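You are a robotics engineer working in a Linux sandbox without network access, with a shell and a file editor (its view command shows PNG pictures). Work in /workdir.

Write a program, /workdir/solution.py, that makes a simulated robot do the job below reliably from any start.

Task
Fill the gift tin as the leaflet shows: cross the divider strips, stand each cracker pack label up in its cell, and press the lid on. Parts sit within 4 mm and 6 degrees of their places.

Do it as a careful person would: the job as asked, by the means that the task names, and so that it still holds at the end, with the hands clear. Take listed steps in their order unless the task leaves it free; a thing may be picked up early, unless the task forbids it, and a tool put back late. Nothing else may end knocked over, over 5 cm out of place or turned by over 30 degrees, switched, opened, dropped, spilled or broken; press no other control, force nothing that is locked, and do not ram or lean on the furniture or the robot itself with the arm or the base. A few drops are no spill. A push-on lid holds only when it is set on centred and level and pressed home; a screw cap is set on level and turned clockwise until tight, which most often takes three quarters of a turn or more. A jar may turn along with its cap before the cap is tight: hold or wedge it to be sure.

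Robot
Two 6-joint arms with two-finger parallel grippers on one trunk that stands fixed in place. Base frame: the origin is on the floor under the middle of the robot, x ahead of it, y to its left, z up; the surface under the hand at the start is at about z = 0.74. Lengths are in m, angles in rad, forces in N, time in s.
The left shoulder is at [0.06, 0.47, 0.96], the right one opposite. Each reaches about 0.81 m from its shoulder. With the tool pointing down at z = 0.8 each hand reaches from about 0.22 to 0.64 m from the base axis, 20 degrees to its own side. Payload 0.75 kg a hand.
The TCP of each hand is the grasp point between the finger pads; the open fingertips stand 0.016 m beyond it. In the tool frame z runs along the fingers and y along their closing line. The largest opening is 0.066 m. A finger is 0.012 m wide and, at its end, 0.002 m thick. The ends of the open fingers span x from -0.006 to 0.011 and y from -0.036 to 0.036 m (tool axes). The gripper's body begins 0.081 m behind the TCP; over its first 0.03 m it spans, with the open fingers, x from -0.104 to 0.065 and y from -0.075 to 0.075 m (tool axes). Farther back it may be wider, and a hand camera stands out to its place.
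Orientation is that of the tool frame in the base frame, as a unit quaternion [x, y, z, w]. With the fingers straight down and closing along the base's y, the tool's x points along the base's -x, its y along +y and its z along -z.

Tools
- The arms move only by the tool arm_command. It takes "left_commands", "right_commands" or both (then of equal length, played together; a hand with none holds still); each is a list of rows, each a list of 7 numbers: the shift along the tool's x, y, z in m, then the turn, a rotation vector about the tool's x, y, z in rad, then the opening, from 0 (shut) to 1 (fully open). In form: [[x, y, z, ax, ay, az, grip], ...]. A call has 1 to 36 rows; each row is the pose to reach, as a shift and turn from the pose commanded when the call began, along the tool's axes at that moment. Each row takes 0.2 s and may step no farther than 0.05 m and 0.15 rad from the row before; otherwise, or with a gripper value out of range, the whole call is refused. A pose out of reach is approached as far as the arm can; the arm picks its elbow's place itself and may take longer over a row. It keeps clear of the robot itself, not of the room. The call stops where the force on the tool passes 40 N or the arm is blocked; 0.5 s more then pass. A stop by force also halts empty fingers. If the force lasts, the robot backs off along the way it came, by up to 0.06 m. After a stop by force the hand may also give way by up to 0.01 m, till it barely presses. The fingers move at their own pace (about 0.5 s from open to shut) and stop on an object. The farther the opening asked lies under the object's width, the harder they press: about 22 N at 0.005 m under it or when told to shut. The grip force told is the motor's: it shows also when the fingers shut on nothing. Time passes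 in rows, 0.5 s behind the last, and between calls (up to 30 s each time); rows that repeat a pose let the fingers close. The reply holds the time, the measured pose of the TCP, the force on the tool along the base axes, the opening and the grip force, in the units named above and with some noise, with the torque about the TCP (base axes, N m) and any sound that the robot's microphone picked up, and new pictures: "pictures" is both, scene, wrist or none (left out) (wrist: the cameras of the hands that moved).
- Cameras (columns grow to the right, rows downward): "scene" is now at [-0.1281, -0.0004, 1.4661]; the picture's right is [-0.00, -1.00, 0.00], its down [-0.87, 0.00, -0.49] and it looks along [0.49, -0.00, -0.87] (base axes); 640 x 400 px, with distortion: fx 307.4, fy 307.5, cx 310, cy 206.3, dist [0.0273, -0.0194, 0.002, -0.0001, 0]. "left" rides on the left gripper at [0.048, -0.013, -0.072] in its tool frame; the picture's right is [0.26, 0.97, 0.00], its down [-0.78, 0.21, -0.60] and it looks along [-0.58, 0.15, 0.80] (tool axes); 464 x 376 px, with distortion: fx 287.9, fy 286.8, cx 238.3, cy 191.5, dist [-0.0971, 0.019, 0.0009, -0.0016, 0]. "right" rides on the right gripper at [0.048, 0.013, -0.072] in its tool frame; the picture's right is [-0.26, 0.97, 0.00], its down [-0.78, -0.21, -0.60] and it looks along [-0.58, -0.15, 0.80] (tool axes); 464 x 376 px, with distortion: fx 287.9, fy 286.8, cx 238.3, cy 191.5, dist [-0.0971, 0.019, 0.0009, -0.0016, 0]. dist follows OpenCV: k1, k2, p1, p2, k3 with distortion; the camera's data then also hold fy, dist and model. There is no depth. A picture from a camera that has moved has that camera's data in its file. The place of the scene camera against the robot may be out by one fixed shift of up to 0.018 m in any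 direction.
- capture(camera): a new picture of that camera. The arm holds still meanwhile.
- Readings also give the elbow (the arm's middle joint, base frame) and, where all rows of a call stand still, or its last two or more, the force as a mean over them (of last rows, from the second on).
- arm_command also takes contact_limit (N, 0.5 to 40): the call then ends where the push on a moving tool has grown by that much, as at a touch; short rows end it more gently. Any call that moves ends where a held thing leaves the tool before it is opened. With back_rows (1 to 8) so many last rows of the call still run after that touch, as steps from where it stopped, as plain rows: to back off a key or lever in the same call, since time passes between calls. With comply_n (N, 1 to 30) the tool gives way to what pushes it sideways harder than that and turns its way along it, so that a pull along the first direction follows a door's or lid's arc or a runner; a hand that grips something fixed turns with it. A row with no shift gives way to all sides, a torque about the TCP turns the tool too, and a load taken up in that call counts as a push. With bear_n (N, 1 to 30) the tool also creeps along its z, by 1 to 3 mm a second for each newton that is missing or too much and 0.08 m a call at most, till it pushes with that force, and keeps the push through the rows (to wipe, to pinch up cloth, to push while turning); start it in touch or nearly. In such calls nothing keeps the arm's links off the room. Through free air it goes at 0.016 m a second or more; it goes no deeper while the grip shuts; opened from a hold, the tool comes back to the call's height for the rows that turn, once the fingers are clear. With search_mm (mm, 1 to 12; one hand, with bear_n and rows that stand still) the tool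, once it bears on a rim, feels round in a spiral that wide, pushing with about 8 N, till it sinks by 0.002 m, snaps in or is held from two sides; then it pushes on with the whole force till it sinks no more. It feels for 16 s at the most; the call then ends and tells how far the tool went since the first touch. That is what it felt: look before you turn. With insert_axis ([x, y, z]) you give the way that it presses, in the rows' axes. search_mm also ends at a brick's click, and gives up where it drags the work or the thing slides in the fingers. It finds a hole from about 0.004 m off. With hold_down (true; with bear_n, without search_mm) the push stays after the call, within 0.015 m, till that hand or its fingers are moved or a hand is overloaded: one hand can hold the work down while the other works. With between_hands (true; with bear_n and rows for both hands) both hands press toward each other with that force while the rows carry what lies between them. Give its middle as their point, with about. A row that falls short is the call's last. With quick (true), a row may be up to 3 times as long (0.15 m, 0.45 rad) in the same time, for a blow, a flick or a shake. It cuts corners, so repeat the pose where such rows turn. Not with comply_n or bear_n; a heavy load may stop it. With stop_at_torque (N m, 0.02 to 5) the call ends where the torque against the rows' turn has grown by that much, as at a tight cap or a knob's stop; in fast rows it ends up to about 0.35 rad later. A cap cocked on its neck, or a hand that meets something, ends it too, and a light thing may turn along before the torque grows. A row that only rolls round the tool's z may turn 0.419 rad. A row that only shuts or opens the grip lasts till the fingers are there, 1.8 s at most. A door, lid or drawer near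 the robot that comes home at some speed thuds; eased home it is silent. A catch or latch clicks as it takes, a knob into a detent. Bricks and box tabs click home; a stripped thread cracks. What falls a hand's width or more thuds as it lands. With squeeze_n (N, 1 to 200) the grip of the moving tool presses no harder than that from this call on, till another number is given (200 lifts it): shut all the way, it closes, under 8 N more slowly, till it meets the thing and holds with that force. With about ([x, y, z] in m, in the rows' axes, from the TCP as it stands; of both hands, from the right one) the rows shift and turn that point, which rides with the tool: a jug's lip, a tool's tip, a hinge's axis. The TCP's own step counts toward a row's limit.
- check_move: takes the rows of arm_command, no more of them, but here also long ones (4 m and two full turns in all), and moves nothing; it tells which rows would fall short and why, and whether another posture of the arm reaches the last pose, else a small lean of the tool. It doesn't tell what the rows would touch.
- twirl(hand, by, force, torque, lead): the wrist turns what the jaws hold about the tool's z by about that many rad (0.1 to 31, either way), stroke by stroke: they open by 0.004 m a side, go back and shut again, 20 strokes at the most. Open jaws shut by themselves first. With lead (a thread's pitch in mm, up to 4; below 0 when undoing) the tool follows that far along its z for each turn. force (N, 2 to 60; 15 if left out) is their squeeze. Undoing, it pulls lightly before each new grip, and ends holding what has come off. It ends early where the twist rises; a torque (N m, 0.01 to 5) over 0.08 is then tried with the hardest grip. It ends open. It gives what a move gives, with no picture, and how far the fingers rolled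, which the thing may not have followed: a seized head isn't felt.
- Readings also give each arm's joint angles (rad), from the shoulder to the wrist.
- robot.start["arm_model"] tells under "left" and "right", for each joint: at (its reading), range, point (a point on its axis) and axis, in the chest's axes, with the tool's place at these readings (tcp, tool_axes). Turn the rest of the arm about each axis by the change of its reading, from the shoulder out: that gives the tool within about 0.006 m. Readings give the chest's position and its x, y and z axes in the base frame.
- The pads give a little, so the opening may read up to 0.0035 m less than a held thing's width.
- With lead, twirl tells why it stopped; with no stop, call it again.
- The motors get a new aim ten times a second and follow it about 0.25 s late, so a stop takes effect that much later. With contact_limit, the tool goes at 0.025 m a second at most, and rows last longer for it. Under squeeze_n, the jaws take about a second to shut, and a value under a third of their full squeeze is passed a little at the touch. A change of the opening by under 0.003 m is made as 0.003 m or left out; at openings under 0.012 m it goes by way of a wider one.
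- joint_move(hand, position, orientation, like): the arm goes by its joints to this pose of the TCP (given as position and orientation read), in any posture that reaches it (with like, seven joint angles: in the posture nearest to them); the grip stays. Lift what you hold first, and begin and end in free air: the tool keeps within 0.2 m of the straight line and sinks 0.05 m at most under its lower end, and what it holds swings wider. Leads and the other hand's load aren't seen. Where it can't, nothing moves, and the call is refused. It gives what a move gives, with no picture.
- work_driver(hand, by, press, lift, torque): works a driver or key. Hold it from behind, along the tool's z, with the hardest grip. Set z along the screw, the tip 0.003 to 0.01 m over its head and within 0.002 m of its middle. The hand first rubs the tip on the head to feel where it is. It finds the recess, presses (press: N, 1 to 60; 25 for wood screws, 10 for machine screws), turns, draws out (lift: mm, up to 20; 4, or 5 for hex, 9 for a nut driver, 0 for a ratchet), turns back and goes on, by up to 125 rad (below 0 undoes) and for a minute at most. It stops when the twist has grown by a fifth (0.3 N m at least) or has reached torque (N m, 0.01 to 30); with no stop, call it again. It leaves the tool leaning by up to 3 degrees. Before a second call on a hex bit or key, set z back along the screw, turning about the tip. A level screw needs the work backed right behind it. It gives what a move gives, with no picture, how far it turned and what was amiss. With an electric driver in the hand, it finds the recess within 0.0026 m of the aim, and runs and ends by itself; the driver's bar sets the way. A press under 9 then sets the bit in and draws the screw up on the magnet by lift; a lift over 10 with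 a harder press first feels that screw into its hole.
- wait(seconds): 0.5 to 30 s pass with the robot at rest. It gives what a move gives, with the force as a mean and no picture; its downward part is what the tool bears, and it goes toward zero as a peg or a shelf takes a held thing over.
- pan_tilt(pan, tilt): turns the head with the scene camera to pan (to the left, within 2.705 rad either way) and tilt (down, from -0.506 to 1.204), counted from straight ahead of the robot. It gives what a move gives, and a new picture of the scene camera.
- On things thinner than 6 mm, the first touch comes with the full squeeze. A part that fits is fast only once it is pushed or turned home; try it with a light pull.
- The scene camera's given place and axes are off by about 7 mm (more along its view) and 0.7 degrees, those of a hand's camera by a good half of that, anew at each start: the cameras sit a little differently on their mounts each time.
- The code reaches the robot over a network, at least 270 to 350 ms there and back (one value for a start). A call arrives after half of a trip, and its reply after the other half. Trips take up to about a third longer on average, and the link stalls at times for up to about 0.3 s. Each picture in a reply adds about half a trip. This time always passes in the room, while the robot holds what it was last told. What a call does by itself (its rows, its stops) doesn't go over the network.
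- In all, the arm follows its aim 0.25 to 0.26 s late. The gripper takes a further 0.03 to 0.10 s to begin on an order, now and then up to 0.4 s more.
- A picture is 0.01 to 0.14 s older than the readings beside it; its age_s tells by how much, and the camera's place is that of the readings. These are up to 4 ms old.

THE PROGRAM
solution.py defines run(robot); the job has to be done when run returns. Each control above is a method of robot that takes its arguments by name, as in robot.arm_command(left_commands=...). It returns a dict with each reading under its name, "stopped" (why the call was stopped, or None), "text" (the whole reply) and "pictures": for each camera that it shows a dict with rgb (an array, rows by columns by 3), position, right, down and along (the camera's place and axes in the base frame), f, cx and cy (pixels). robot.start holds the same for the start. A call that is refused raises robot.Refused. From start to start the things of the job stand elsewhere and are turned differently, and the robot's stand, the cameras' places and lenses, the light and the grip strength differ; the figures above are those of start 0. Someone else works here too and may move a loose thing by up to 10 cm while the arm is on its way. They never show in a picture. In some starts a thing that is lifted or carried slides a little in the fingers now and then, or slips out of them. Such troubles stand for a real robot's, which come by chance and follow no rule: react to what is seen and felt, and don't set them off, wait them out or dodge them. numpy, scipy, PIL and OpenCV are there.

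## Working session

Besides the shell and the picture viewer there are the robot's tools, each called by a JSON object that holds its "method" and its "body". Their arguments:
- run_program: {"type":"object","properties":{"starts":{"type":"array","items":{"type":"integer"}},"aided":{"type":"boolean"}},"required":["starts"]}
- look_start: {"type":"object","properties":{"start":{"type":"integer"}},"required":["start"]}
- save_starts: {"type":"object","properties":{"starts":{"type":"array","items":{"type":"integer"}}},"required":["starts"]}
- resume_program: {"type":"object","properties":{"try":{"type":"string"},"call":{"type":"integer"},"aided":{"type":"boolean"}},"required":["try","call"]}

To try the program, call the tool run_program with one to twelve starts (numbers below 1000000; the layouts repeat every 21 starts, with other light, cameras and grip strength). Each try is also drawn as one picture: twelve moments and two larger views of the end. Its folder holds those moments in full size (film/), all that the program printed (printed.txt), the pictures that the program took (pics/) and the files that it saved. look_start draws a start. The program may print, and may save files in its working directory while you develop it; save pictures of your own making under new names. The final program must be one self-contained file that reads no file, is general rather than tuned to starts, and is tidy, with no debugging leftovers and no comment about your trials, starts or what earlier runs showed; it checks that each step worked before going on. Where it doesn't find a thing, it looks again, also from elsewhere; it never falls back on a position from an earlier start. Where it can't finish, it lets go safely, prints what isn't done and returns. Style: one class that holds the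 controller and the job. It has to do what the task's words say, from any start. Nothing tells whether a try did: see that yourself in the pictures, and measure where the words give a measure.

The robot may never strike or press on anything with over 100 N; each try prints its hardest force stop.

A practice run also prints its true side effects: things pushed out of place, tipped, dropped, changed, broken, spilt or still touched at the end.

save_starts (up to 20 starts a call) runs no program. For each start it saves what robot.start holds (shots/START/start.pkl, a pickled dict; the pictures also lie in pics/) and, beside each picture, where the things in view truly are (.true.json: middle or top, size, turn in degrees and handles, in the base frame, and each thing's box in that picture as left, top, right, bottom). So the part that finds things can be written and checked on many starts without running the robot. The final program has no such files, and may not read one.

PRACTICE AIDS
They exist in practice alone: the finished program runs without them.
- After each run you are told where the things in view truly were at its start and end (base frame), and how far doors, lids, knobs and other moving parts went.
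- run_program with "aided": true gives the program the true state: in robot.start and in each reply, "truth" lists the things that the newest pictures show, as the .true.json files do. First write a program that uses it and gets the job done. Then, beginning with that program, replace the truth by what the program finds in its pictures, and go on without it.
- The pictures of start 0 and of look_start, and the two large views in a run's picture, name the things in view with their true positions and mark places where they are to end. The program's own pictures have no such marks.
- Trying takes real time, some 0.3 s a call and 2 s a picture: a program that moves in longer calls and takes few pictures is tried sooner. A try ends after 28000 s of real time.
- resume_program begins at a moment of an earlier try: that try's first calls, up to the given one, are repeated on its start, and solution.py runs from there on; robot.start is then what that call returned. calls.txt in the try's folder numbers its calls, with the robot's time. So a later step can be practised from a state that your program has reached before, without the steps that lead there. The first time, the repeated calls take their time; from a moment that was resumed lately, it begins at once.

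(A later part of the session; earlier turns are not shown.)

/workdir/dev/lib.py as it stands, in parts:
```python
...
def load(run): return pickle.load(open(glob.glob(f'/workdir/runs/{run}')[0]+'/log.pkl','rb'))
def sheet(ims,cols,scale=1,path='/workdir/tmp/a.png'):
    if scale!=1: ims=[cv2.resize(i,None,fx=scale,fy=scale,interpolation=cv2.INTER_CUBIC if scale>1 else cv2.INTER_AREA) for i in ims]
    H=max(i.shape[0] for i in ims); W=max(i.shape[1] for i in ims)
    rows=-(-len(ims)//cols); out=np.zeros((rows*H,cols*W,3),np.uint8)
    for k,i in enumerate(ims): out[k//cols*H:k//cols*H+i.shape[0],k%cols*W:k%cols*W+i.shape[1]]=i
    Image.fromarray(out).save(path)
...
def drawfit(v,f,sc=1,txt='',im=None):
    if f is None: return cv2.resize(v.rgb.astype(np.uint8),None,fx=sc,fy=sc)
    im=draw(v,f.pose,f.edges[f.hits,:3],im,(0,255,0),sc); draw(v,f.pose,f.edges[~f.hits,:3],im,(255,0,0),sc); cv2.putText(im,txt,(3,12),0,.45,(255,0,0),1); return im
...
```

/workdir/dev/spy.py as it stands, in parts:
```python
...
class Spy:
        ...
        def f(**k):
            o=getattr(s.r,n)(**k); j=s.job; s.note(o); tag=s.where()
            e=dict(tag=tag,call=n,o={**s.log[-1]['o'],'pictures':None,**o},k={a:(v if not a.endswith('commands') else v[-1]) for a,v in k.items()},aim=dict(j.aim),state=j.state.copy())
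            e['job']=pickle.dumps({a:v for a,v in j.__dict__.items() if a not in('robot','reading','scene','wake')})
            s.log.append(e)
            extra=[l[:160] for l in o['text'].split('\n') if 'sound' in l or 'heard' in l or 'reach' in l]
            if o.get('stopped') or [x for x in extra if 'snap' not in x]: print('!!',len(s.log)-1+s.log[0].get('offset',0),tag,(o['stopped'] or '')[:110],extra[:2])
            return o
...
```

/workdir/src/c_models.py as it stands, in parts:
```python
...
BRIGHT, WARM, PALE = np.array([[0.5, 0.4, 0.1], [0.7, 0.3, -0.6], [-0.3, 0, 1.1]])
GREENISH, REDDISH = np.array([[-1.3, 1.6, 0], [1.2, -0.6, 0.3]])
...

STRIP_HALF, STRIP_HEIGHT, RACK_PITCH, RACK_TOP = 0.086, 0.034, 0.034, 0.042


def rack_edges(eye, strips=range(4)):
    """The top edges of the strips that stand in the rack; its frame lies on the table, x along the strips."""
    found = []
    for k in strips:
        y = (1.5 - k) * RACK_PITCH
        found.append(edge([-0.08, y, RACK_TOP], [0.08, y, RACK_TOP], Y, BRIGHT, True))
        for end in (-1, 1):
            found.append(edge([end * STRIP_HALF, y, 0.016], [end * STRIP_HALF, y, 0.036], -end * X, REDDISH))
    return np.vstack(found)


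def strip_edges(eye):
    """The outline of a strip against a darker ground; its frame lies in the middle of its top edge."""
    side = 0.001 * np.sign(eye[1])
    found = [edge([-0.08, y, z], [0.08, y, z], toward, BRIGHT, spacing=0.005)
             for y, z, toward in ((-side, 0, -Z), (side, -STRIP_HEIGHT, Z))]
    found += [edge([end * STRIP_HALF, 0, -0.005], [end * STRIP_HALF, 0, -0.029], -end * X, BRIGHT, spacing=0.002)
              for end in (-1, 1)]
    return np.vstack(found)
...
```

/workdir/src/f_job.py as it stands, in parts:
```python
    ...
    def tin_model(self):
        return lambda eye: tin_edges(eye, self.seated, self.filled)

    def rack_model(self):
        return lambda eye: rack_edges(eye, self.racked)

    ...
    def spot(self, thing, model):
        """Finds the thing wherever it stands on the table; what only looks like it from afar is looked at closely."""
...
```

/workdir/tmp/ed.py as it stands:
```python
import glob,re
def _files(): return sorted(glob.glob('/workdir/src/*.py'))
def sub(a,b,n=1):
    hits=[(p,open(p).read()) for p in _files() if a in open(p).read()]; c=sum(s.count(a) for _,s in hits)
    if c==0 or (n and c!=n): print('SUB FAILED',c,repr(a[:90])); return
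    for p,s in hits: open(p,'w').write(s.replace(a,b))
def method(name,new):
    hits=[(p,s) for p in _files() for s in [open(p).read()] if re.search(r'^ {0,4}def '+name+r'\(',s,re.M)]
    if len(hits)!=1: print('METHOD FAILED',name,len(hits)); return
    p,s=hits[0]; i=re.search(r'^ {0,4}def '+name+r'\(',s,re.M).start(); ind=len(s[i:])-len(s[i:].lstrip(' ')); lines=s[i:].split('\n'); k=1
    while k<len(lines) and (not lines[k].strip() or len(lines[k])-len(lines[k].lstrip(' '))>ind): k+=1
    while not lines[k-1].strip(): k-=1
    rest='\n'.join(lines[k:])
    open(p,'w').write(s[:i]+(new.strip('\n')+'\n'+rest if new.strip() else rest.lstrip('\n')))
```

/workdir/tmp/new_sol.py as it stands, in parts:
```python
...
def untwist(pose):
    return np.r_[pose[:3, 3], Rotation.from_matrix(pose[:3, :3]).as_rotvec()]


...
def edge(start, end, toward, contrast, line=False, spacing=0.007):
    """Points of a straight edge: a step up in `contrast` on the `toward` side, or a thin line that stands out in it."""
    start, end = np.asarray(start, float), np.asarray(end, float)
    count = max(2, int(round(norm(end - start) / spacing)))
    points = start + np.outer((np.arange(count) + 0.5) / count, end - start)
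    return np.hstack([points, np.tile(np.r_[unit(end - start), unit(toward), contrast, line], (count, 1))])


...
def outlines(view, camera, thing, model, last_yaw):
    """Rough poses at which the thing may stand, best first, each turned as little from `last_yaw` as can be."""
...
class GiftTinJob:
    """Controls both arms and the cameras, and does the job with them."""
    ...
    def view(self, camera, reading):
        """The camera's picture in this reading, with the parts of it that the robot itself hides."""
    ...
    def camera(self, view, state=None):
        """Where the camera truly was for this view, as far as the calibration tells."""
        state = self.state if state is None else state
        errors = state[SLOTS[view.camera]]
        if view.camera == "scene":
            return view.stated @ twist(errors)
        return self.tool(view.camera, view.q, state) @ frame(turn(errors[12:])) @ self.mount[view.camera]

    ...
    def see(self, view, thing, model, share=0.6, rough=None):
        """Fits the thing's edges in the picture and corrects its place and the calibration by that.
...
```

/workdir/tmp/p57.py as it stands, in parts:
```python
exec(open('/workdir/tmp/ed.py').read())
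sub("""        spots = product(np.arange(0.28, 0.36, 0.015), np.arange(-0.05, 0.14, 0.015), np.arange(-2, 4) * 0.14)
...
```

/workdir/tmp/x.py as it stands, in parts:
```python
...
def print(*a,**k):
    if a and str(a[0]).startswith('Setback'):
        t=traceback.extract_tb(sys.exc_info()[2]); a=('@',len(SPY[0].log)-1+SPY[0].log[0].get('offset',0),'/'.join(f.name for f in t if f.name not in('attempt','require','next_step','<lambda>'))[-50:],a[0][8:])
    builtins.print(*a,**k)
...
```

```bash
cd /workdir; cat > tmp/p58.py <<'E'
exec(open('/workdir/tmp/ed.py').read())
sub("STRIP_HALF, STRIP_HEIGHT, RACK_PITCH, RACK_TOP = 0.086, 0.034, 0.034, 0.042\n",
"""STRIP_HALF, STRIP_HEIGHT, RACK_PITCH, RACK_TOP = 0.086, 0.034, 0.034, 0.042
RACK_SIDES = [(side * outward, half, along, height) for side in (1, -1)
              for outward, half, along, height in ((X, 0.07, 0.06 * Y, 0.018), (Y, 0.062, 0.05 * X, 0.008))]
""")
method("rack_edges",'''def rack_edges(eye, strips=range(4)):
    """The rack's outline and the top edges of the strips in it; its frame lies on the table, x along the strips."""
    found, outline = [], []
    for outward, half, along, height in RACK_SIDES:
        middle = half * outward + height * (eye @ outward < half) * Z
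        outline.append(edge(middle - along, middle + along, outward, GREENISH, spacing=0.005))
    outline = np.vstack(outline)
    for k in strips:
        y, points = (1.5 - k) * RACK_PITCH, outline[:, :3]
        share = (y - points[:, 1:2]) / (eye[1] - points[:, 1:2])
        x, _, z = (points + share * (eye - points)).T
        behind = (share[:, 0] > 0) & (abs(x) < STRIP_HALF + 0.003) & (z < RACK_TOP + 0.003)
        outline = outline[~behind & (abs(points[:, 1] - y) > 0.004)]
        found.append(edge([-0.08, y, RACK_TOP], [0.08, y, RACK_TOP], Y, BRIGHT, True))
        for end in (-1, 1):
            found.append(edge([end * STRIP_HALF, y, 0.016], [end * STRIP_HALF, y, 0.036], -end * X, REDDISH))
    return np.vstack(found + [outline])
''')
E
python3 tmp/p58.py; cat > tmp/rk.py <<'E'
exec(open('/workdir/dev/lib.py').read())
ims=[]
for r in sorted(glob.glob('/workdir/runs/'+sys.argv[1])):
    L=pickle.load(open(r+'/log.pkl','rb')); N=pickle.load(open(r+'/notes.pkl','rb')); out=[]; seen=set(); state=None
    class Rb: start=L[0]['o']
    for n in N:
        if n[4]!='rack' or n[0] in seen: continue
        i=n[0]; seen.add(i); j=GiftTinJob(Rb); j.__dict__.update(pickle.loads(L[i]['job'])); j.reading=L[i]['o']; v=j.view(n[3],L[i]['o'])
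        if n[3]=='scene':
            if len(seen)>1: continue
            j.scene=v; j.spot('lid',lid_edges); j.spot('tin',j.tin_model()); ro=outlines(v,j.camera(v),'rack',j.rack_model(),0); f=next(filter(None,(j.see(v,'rack',j.rack_model(),.55,x) for x in ro)),None)
        else: f=j.see(v,'rack',j.rack_model())
        T={t['name']:t for t in L[i]['o']['truth']}; d=''
        if f and n[5]: d='%+.0f'%(untwist(inv(n[5].pose)@f.pose)[0]*1000)
        out.append(('%.2f'%f.share if f else 'FAIL')+d+('' if n[5] else '*'))
        if len(sys.argv)>2: ims.append(drawfit(v,f,1,str(i)))
    print(r[-8:],' '.join(out))
if ims: sheet(ims[:9],3)
E
(python3 tmp/rk.py '04[17]_start1?[0-46-9]' > tmp/d1.txt 2>&1 & python3 tmp/rk.py '040*' > tmp/d2.txt 2>&1; wait); cat tmp/d1.txt tmp/d2.txt; python3 tmp/rk.py 047_start112 v
```

```text
start100 0.87+9 0.73-0 0.74-6 FAIL 0.76-5 0.86-9
start101 0.93-1 0.73-0 0.69+7 0.77-4 0.76* 0.83-0 0.89-7
start102 0.97+3 0.77-0 0.88-5 0.90-5 0.89-4 0.94-8
start103 0.95+3 0.74-1 0.83-4 0.89-5 0.82-5 0.93-8
start104 0.84+4 0.69+4 0.76-5 0.69-5 0.73* 0.91-4 0.81* 0.79-0
start106 0.98+7 0.71-0 0.80-5 0.77-5 0.78-6 0.89* 0.75-4
start107 0.91+12 0.71-0 0.74* 0.82-4 0.89-4 0.77-5 0.94-8
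start108 0.99+4 0.79+3 0.85-4 0.89-5 0.93-6 0.94* 0.78+5
start109 0.99+6 0.77-0 0.87-5 0.85-4 0.69-6 0.92* 0.82-0
start111 0.98+5 0.69-0 0.64-5 FAIL* 0.82-1 0.75* 0.74-0 0.68* 0.74-2
start112 0.96+5 0.81+4 0.89-4 0.86-4 0.71-1 0.93-8
start113 0.94+6 0.73-3 0.76+16 0.81+20 0.80+15 0.78* 0.78+24
start114 0.99+6 0.74-0 0.89+2 0.89-5 0.71-5 0.93* 0.73-1
start116 0.98+2 0.74-0 0.83-5 0.84-5 0.90-7 0.90* 0.81-2
start117 0.82+3 0.76+0 0.85-4 0.87-5 0.72-7 0.93* 0.74-3
start118 0.99+5 0.65+3 0.87-4 0.85-4 0.81-5 0.93-8
start119 0.98+2 0.80-0 0.79-4 0.88-5 0.63-3 0.82* 0.87-2
start120 0.98+2 0.83-0 0.90-4 0.90-5 0.75-4 0.94* 0.83-4
start121 0.92+9 0.73-1 0.74-4 0.89-2 0.71-4 0.93* 0.73-1
_start21 0.89+13 0.75-0 0.86-4 0.85+0 0.78-6 0.92* 0.75-3
_start22 0.99+4 0.76-1 0.86-4 0.89-4 0.77-8 0.90* 0.74-2
_start23 0.96+6 0.75-1 FAIL 0.86-4 0.72-6 0.94* 0.73-4
_start31 0.97+3 0.80+4 0.66-5 0.75-4 0.69-2 0.83* 0.76-1
_start39 0.83+5 0.65-1 0.75-5 0.71-5 0.62-3 0.70* 0.72-3
_start40 0.98+3 0.85-0 0.81-4 0.86-4 0.76-9 0.94-8
_start41 0.89+2 0.74-0 0.86-4 0.87-4 0.68-7 0.93-9
_start55 0.98+5 0.69-1 FAIL* 0.80+1 0.85-4 0.71* 0.82-1 0.93* 0.73-0
_start57 0.99+6 0.75-1 0.86-5 0.88-4 0.90-5 0.96* 0.81-4
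_start68 0.99+5 0.75+3 0.86-4 0.87-4 0.89-2 0.89* 0.77-1
start112 0.96+5 0.81+4 0.89-4 0.86-4 0.71-1 0.93-8
```

View /workdir/tmp/a.png

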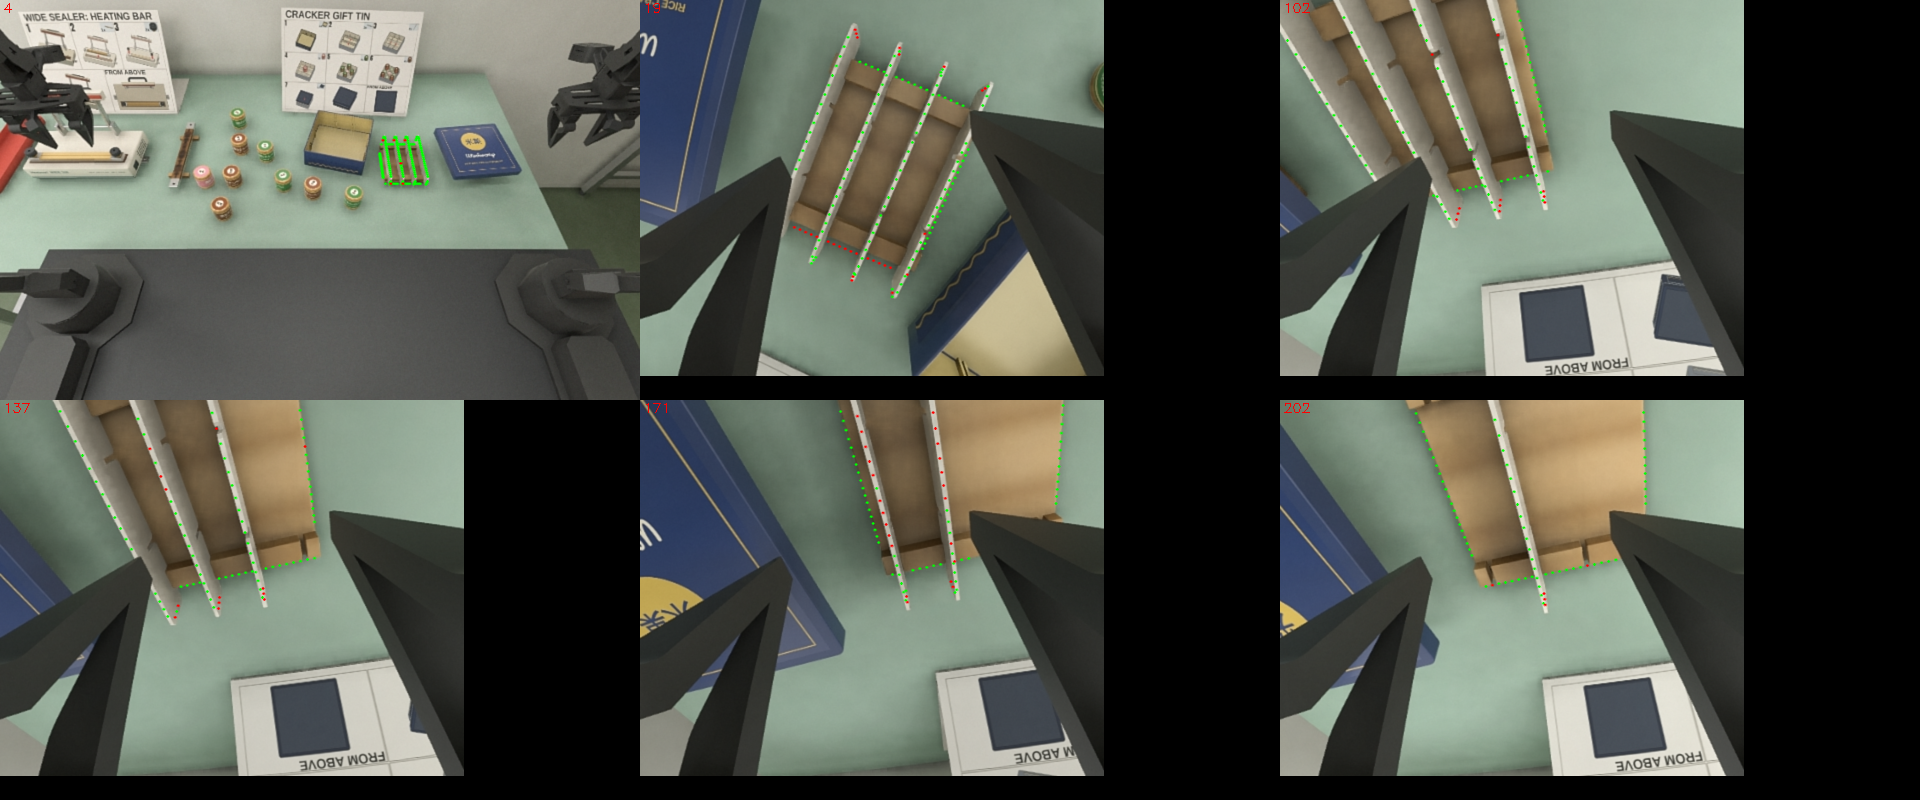

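```bash
cd /workdir; ls; ls src dev tmp | head -150; wc -l src/*
```

```text
bak
dev
mk.sh
pics
rs.sh
runs
shots
solution.py
src
start0
tmp
dev:
base.py
direct.py
dry.py
e1.py
e10.py
e11.py
e12.py
e13.py
e14.py
e15.py
e16.py
e17.py
e18.py
e19.py
e2.py
e20.py
e21.py
e22.py
e3.py
e4.py
e5.py
e6.py
e7.py
e8.py
e9.py
fin.py
firstpack.py
fits.py
lib.py
lids.py
lint.py
mv.py
notes.py
offs.py
pi.py
pk.py
place.py
refit.py
replay.py
seen.py
show.py
slides.py
spy.py
st.py
story.py
v.py
vis.py
vv.py

src:
a_geometry.py
b_vision.py
c_models.py
c_survey.py
d_core.py
e_plan.py
f_job.py
g_work.py
z_run.py

tmp:
a.png
an1.py
an2.py
an3.py
an4.py
an5.py
b.png
bead.py
bead2.py
col.pkl
col.py
collect.py
d1.txt
d2.txt
e.py
e16.py
ed.py
f2.py
fing.py
fingM.pkl
foot.py
foot2.py
grip1.py
k1.pkl
k1.py
k2.py
k3.py
k4.py
k5.py
k6.py
k7.py
k8.py
k9.py
l1.py
l16.py
lay.py
m0.png
m1.png
m2.png
mont.py
new_sol.py
old_sol.py
p1.py
p2.py
p3.py
p4.py
p40.py
p41.py
p42.py
p43.py
p44.py
p45.py
p46.py
p47.py
p48.py
p49.py
p5.py
p50.py
p51.py
p52.py
p53.py
p54.py
p55.py
p56.py
p57.py
p58.py
p6.py
p7.py
prof.py
q.py
r.py
r1.py
r2.py
r3.py
r4.py
ra.txt
rk.py
rows.pkl
rp_040_start21.pkl
rp_040_start22.pkl
rp_040_start23.pkl
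rp_040_start31.pkl
rp_040_start39.pkl
rp_040_start40.pkl
rp_040_start41.pkl
rp_040_start55.pkl
rp_040_start57.pkl
rp_040_start68.pkl
   217 src/a_geometry.py
   172 src/b_vision.py
   203 src/c_models.py
   200 src/c_survey.py
   371 src/d_core.py
   282 src/e_plan.py
   637 src/f_job.py
    98 src/g_work.py
     4 src/z_run.py
  2184 total
```

```bash
cd /workdir; cat src/c_models.py; cat tmp/rk.py; cat tmp/p58.py
```

```text
# The things of the job.
TABLE = 0.74
TIN_OUTER, TIN_INNER, TIN_HEIGHT, TIN_FLOOR = 0.08875, 0.08675, 0.064, 0.004
LID_HALF, LID_HEIGHT, LID_BORDER, LID_SEATED, LID_ON_BLOCK = 0.093, 0.017, 0.078, 0.068, 0.063
QUARTERS = [frame(turn(Z, k * np.pi / 2)) for k in range(4)]
TIN_OUTLINE = np.array([carry(quarter, [TIN_OUTER, y, 0]) for quarter in QUARTERS
                        for y in np.linspace(-TIN_OUTER, TIN_OUTER, 25)])
BEAD_MIDDLE, BEAD_RADIUS, SEAM, FOOT = np.array([0.08815, 0.0626]), 0.00143, (0.08545, 0.0048), (0.0885, 0.001)

# Mixes of red, green and blue in which the kinds of edge stand out.
BRIGHT, WARM, PALE = np.array([[0.5, 0.4, 0.1], [0.7, 0.3, -0.6], [-0.3, 0, 1.1]])
GREENISH, REDDISH = np.array([[-1.3, 1.6, 0], [1.2, -0.6, 0.3]])

# The corners of a shut finger's outline, in the tool frame.
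FINGER = np.array([[15.28, 17.29, -20], [7.83, 2.46, 16], [6.5, 0, 16.5], [-2.17, 0, 16.5], [-18.38, 4.38, -30]]) / 1000


def finger_edges(opening):
    """The outline of both fingers as their own camera sees it, in the tool frame."""
    found = []
    for side in (1, -1):
        p = (FINGER + [0, opening / 2, 0]) * [1, side, 1]
        found += [edge(p[1] + 0.06 * (p[0] - p[1]), p[0], X, BRIGHT, spacing=0.002),
                  edge(p[2] - 0.002 * X, p[3] + 0.002 * X, Z, BRIGHT, spacing=0.001),
                  edge(p[3] + 0.06 * (p[4] - p[3]), p[4], -X, BRIGHT, spacing=0.0025)]
    return np.vstack(found)


def finger_wedges(mount, opening):
    """For each finger, the planes through the camera that bound it."""
    wedges = []
    for side in (1, -1):
        p = carry(inv(mount), (FINGER + [0, opening / 2, 0]) * [1, side, 1])
        planes = np.cross(p[:-1], p[1:])
        wedges.append(planes / norm(planes, axis=1, keepdims=True) * np.sign(planes @ p.mean(0))[:, None])
    return wedges


def lid_edges(eye):
    """The lid's edges that show from `eye`; its frame lies in the middle of its top."""
    found = []
    for quarter in QUARTERS:
        drop = -LID_HEIGHT if eye @ quarter[:3, 0] > LID_HALF else 0
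        found += [moved(quarter, edge([LID_BORDER, -0.076, 0], [LID_BORDER, 0.076, 0], X, WARM, True)),
                  moved(quarter, edge([LID_HALF, -0.084, drop], [LID_HALF, 0.084, drop], X, BRIGHT, spacing=0.014))]
    return np.vstack(found)


STRIP_HALF, STRIP_HEIGHT, RACK_PITCH, RACK_TOP = 0.086, 0.034, 0.034, 0.042
RACK_SIDES = [(side * outward, half, along, height) for side in (1, -1)
              for outward, half, along, height in ((X, 0.07, 0.06 * Y, 0.018), (Y, 0.062, 0.05 * X, 0.008))]


def rack_edges(eye, strips=range(4)):
    """The rack's outline and the top edges of the strips in it; its frame lies on the table, x along the strips."""
    found, outline = [], []
    for outward, half, along, height in RACK_SIDES:
        middle = half * outward + height * (eye @ outward < half) * Z
        outline.append(edge(middle - along, middle + along, outward, GREENISH, spacing=0.005))
    outline = np.vstack(outline)
    for k in strips:
        y, points = (1.5 - k) * RACK_PITCH, outline[:, :3]
        share = (y - points[:, 1:2]) / (eye[1] - points[:, 1:2])
        x, _, z = (points + share * (eye - points)).T
        behind = (share[:, 0] > 0) & (abs(x) < STRIP_HALF + 0.003) & (z < RACK_TOP + 0.003)
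        outline = outline[~behind & (abs(points[:, 1] - y) > 0.004)]
        found.append(edge([-0.08, y, RACK_TOP], [0.08, y, RACK_TOP], Y, BRIGHT, True))
        for end in (-1, 1):
            found.append(edge([end * STRIP_HALF, y, 0.016], [end * STRIP_HALF, y, 0.036], -end * X, REDDISH))
    return np.vstack(found + [outline])


def strip_edges(eye):
    """The outline of a strip against a darker ground; its frame lies in the middle of its top edge."""
    side = 0.001 * np.sign(eye[1])
    found = [edge([-0.08, y, z], [0.08, y, z], toward, BRIGHT, spacing=0.005)
             for y, z, toward in ((-side, 0, -Z), (side, -STRIP_HEIGHT, Z))]
    found += [edge([end * STRIP_HALF, 0, -0.005], [end * STRIP_HALF, 0, -0.029], -end * X, BRIGHT, spacing=0.002)
              for end in (-1, 1)]
    return np.vstack(found)


CELL = 0.0586
BETWEEN_STRIPS = ((-0.08, -0.038), (-0.021, 0.021), (0.038, 0.08))
SEATS = [QUARTERS[int(k < 2)] @ shift([0, (-1) ** k * CELL / 2, TIN_FLOOR + STRIP_HEIGHT]) for k in range(4)]
CELLS = {"shrimp": [(0, 0)], "seaweed": [(1, 0), (0, 1), (0, -1), (-1, 0)], "soy": [(1, 1), (1, -1), (-1, 1), (-1, -1)]}
PACK_RADIUS, PACK_HEIGHT, LABEL_RADIUS, PATCH_RADIUS = 0.0245, 0.054, 0.01015, 0.0199


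def open_to_view(points, eye, seated, cells):
    """Which points in the tin show from `eye`, past its walls, its strips and the packs in these cells."""
    def at_height(height):
        return points + (eye - points) * np.maximum(height - points[:, 2:], 0) / (eye[2] - points[:, 2:])

    seen = np.abs(at_height(TIN_HEIGHT)[:, :2]).max(1) < TIN_INNER - 0.002
    for seat in SEATS[:seated]:
        low, high = (carry(inv(seat), at_height(height))[:, 1] for height in (0, seat[2, 3] + 0.002))
        seen &= (low * high > 0) & (np.minimum(abs(low), abs(high)) > 0.003)
    for cell, height in product(cells, np.linspace(0, TIN_FLOOR + PACK_HEIGHT, 5)):
        seen &= norm(at_height(height)[:, :2] - np.multiply(cell, CELL), axis=1) > PACK_RADIUS + 0.002
    return seen


def tin_edges(eye, seated=0, cells=()):
    """The tin's edges that show from `eye`; its frame lies in the middle of its underside."""
    outer, inner, end, spacing = [], [], 0.082, np.clip(0.025 * norm(eye), 0.004, 0.007)
    for quarter in QUARTERS:
        def across(x, z, *kind, span=(-end, end)):
            return moved(quarter, edge([x, span[0], z], [x, span[1], z], *kind, spacing=spacing))

        beyond = eye @ quarter[:3, 0]
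        if beyond < TIN_OUTER and norm(eye) > 0.45:
            outer.append(across(*BEAD_MIDDLE, X, -BRIGHT, True))
        else:
            inner_side = BEAD_MIDDLE - BEAD_RADIUS * unit([eye[2] - BEAD_MIDDLE[1], BEAD_MIDDLE[0] - beyond])
            outer.append(across(*inner_side, -X, WARM))
        if beyond > TIN_OUTER + 0.02:
            outer.append(across(*FOOT, X, GREENISH))
        inner += [across(*SEAM, X, -BRIGHT, True, span=span) for span in BETWEEN_STRIPS]
    inner = np.vstack(inner)
    return np.vstack([*outer, inner[open_to_view(inner[:, :3], eye, seated, cells)]])


def foot_edges(eye):
    """The foot of the tin's walls, which is all that shows of it under the lid."""
    foot = edge([FOOT[0], -0.082, FOOT[1]], [FOOT[0], 0.082, FOOT[1]], X, GREENISH, spacing=0.005)
    return np.vstack([foot[:0]] + [moved(quarter, foot) for quarter in QUARTERS
                                   if eye @ quarter[:3, 0] > LID_HALF + 0.15 * eye[2]])


def seat_edges(eye, seat, cells=()):
    """The far top edge of the strip in this seat, in the tin's frame."""
    toward = np.sign(carry(inv(SEATS[seat]), eye)[1]) * Y
    top = moved(SEATS[seat], np.vstack([edge(*(np.outer(span, X) - 0.001 * toward), toward, PALE, spacing=0.004)
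                                        for span in BETWEEN_STRIPS]))
    return top[open_to_view(top[:, :3], eye, 0, cells)]


# Colours as multiples of the table's.
GREEN = np.array([140, 157, 140], np.float32)
FLAVOURS = {"shrimp": (1.51, 0.93, 1.08), "seaweed": (0.57, 0.82, 0.51), "soy": (0.93, 0.5, 0.33)}
HUES = {"shrimp": (340, 20), "seaweed": (120, 25), "soy": (20, 9), "cracker": (37, 9)}
PRINT, LABEL, CRACKER = (1.05, 0.88, 0.89), (1.56, 1.33, 1.37), (1.27, 0.95, 0.74)


def pack_edges(flavour):
    """The rings on a pack's top; its frame lies in their middle."""
    rings = np.vstack([ring(LABEL_RADIUS, unit(np.subtract(FLAVOURS[flavour], LABEL)), 24),
                       ring(PATCH_RADIUS, unit(np.subtract(CRACKER, FLAVOURS[flavour])), 48)])
    return lambda eye: rings


def box_points(half_x, half_y, height):
    return np.array(list(product((-half_x, 0, half_x), (-half_y, 0, half_y), (0, -height))))


SHAPES = {"strip": box_points(STRIP_HALF, 0.001, STRIP_HEIGHT), "lid": box_points(LID_HALF, LID_HALF, LID_HEIGHT),
          "pack": np.vstack([ring(PACK_RADIUS, Z, 12)[:, :3] - depth * Z for depth in (0, PACK_HEIGHT)])}


@cache
def strip_holds():
    """Costs and tool poses (frame of a strip's top edge) for taking it clear of its slots, cheapest first."""
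    spots = [(offset, STRIP_GRIP_DEPTH, 8 * abs(offset)) for offset in (0, 0.012, -0.012, 0.047, -0.047)]
    spots += [(offset, 0.01, 0.25 + 8 * abs(offset)) for offset in (0, 0.012, -0.012)]
    holds = [(cost + abs(lean), pinch(upright([offset, 0, -depth], heading), lean))
             for (offset, depth, cost), lean, heading in product(spots, np.arange(-6, 7) * 0.1, (0, np.pi))]
    return sorted(holds, key=lambda entry: entry[0])


def pack_hold(lean, short=0.0):
    """The tool's pose (frame of a pack's top) that takes the pack just under its top, so far short of its middle."""
    return pinch(shift([-short * np.sign(lean), 0, -PACK_GRIP_DEPTH]), lean)


# A pack on its side, in the frame of the top of a pack that would stand in its place.
LYING = frame(turn(Y, np.pi / 2), (PACK_RADIUS - PACK_HEIGHT) * Z) @ shift(PACK_HEIGHT / 2 * Z)


def stray_holds():
    """Holds on a pack's ends or sides: their costs, the tool's poses (frame of its top), and whether it stays lying."""
    for side in (1, -1):
        yield 2.5, pinch(frame(turn(X, side * np.pi / 2), -PACK_HEIGHT / 2 * Z), np.pi / 2), True
    for lean, depth, aside, side in product(np.arange(14) * 0.19, (0.02, 0.008, 0.003), (0, 0.005, -0.005), (1, -1)):
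        point = [aside, 0, -depth if lean < np.pi / 2 else depth - PACK_HEIGHT]
        hold, cost = pinch(upright(point, np.arccos(side)), side * lean), 40 * (0.02 - depth) + 80 * abs(aside)
        yield (cost + lean ** 2, hold, False) if lean < 1 else (cost + 2 + (lean - np.pi / 2) ** 2, hold, True)


def lid_hold(slant, flip, pitch):
    """The tool's pose (lid's frame) at the edge on its x: one finger on the top, the other under the skirt."""
    along, up, inset = turn(Y, -pitch) @ -X, turn(Y, -pitch) @ Z, 0.0055 - 0.003 * abs(slant)
    gap = LID_HEIGHT / np.cos(pitch) + inset * np.tan(pitch)
    tips = upright([LID_HALF, 0, -LID_HEIGHT], slant) @ frame(axes(along, flip * up), up * gap / 2 + inset * along)
    return tips @ shift([-0.0025, 0, -0.016])


def lid_hooked(quarter, slope, overshoot=0.0, height=0.0):
    """The lid's pose (tin's frame) with the side at `quarter` lifted and the far side down over the rim."""
    hinge = shift([-TIN_OUTER - overshoot, 0, TIN_HEIGHT + 0.0018 + height])
    return QUARTERS[quarter] @ hinge @ frame(turn(Y, -slope)) @ shift([TIN_OUTER, 0, 0])
exec(open('/workdir/dev/lib.py').read())
ims=[]
for r in sorted(glob.glob('/workdir/runs/'+sys.argv[1])):
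    L=pickle.load(open(r+'/log.pkl','rb')); N=pickle.load(open(r+'/notes.pkl','rb')); out=[]; seen=set(); state=None
    class Rb: start=L[0]['o']
    for n in N:
        if n[4]!='rack' or n[0] in seen: continue
        i=n[0]; seen.add(i); j=GiftTinJob(Rb); j.__dict__.update(pickle.loads(L[i]['job'])); j.reading=L[i]['o']; v=j.view(n[3],L[i]['o'])
        if n[3]=='scene':
            if len(seen)>1: continue
            j.scene=v; j.spot('lid',lid_edges); j.spot('tin',j.tin_model()); ro=outlines(v,j.camera(v),'rack',j.rack_model(),0); f=next(filter(None,(j.see(v,'rack',j.rack_model(),.55,x) for x in ro)),None)
        else: f=j.see(v,'rack',j.rack_model())
        T={t['name']:t for t in L[i]['o']['truth']}; d=''
        if f and n[5]: d='%+.0f'%(untwist(inv(n[5].pose)@f.pose)[0]*1000)
        out.append(('%.2f'%f.share if f else 'FAIL')+d+('' if n[5] else '*'))
        if len(sys.argv)>2: ims.append(drawfit(v,f,1,str(i)))
    print(r[-8:],' '.join(out))
if ims: sheet(ims[:9],3)
exec(open('/workdir/tmp/ed.py').read())
sub("STRIP_HALF, STRIP_HEIGHT, RACK_PITCH, RACK_TOP = 0.086, 0.034, 0.034, 0.042\n",
"""STRIP_HALF, STRIP_HEIGHT, RACK_PITCH, RACK_TOP = 0.086, 0.034, 0.034, 0.042
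RACK_SIDES = [(side * outward, half, along, height) for side in (1, -1)
              for outward, half, along, height in ((X, 0.07, 0.06 * Y, 0.018), (Y, 0.062, 0.05 * X, 0.008))]
""")
method("rack_edges",'''def rack_edges(eye, strips=range(4)):
    """The rack's outline and the top edges of the strips in it; its frame lies on the table, x along the strips."""
    found, outline = [], []
    for outward, half, along, height in RACK_SIDES:
        middle = half * outward + height * (eye @ outward < half) * Z
        outline.append(edge(middle - along, middle + along, outward, GREENISH, spacing=0.005))
    outline = np.vstack(outline)
    for k in strips:
        y, points = (1.5 - k) * RACK_PITCH, outline[:, :3]
        share = (y - points[:, 1:2]) / (eye[1] - points[:, 1:2])
        x, _, z = (points + share * (eye - points)).T
        behind = (share[:, 0] > 0) & (abs(x) < STRIP_HALF + 0.003) & (z < RACK_TOP + 0.003)
        outline = outline[~behind & (abs(points[:, 1] - y) > 0.004)]
        found.append(edge([-0.08, y, RACK_TOP], [0.08, y, RACK_TOP], Y, BRIGHT, True))
        for end in (-1, 1):
            found.append(edge([end * STRIP_HALF, y, 0.016], [end * STRIP_HALF, y, 0.036], -end * X, REDDISH))
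    return np.vstack(found + [outline])
''')
```

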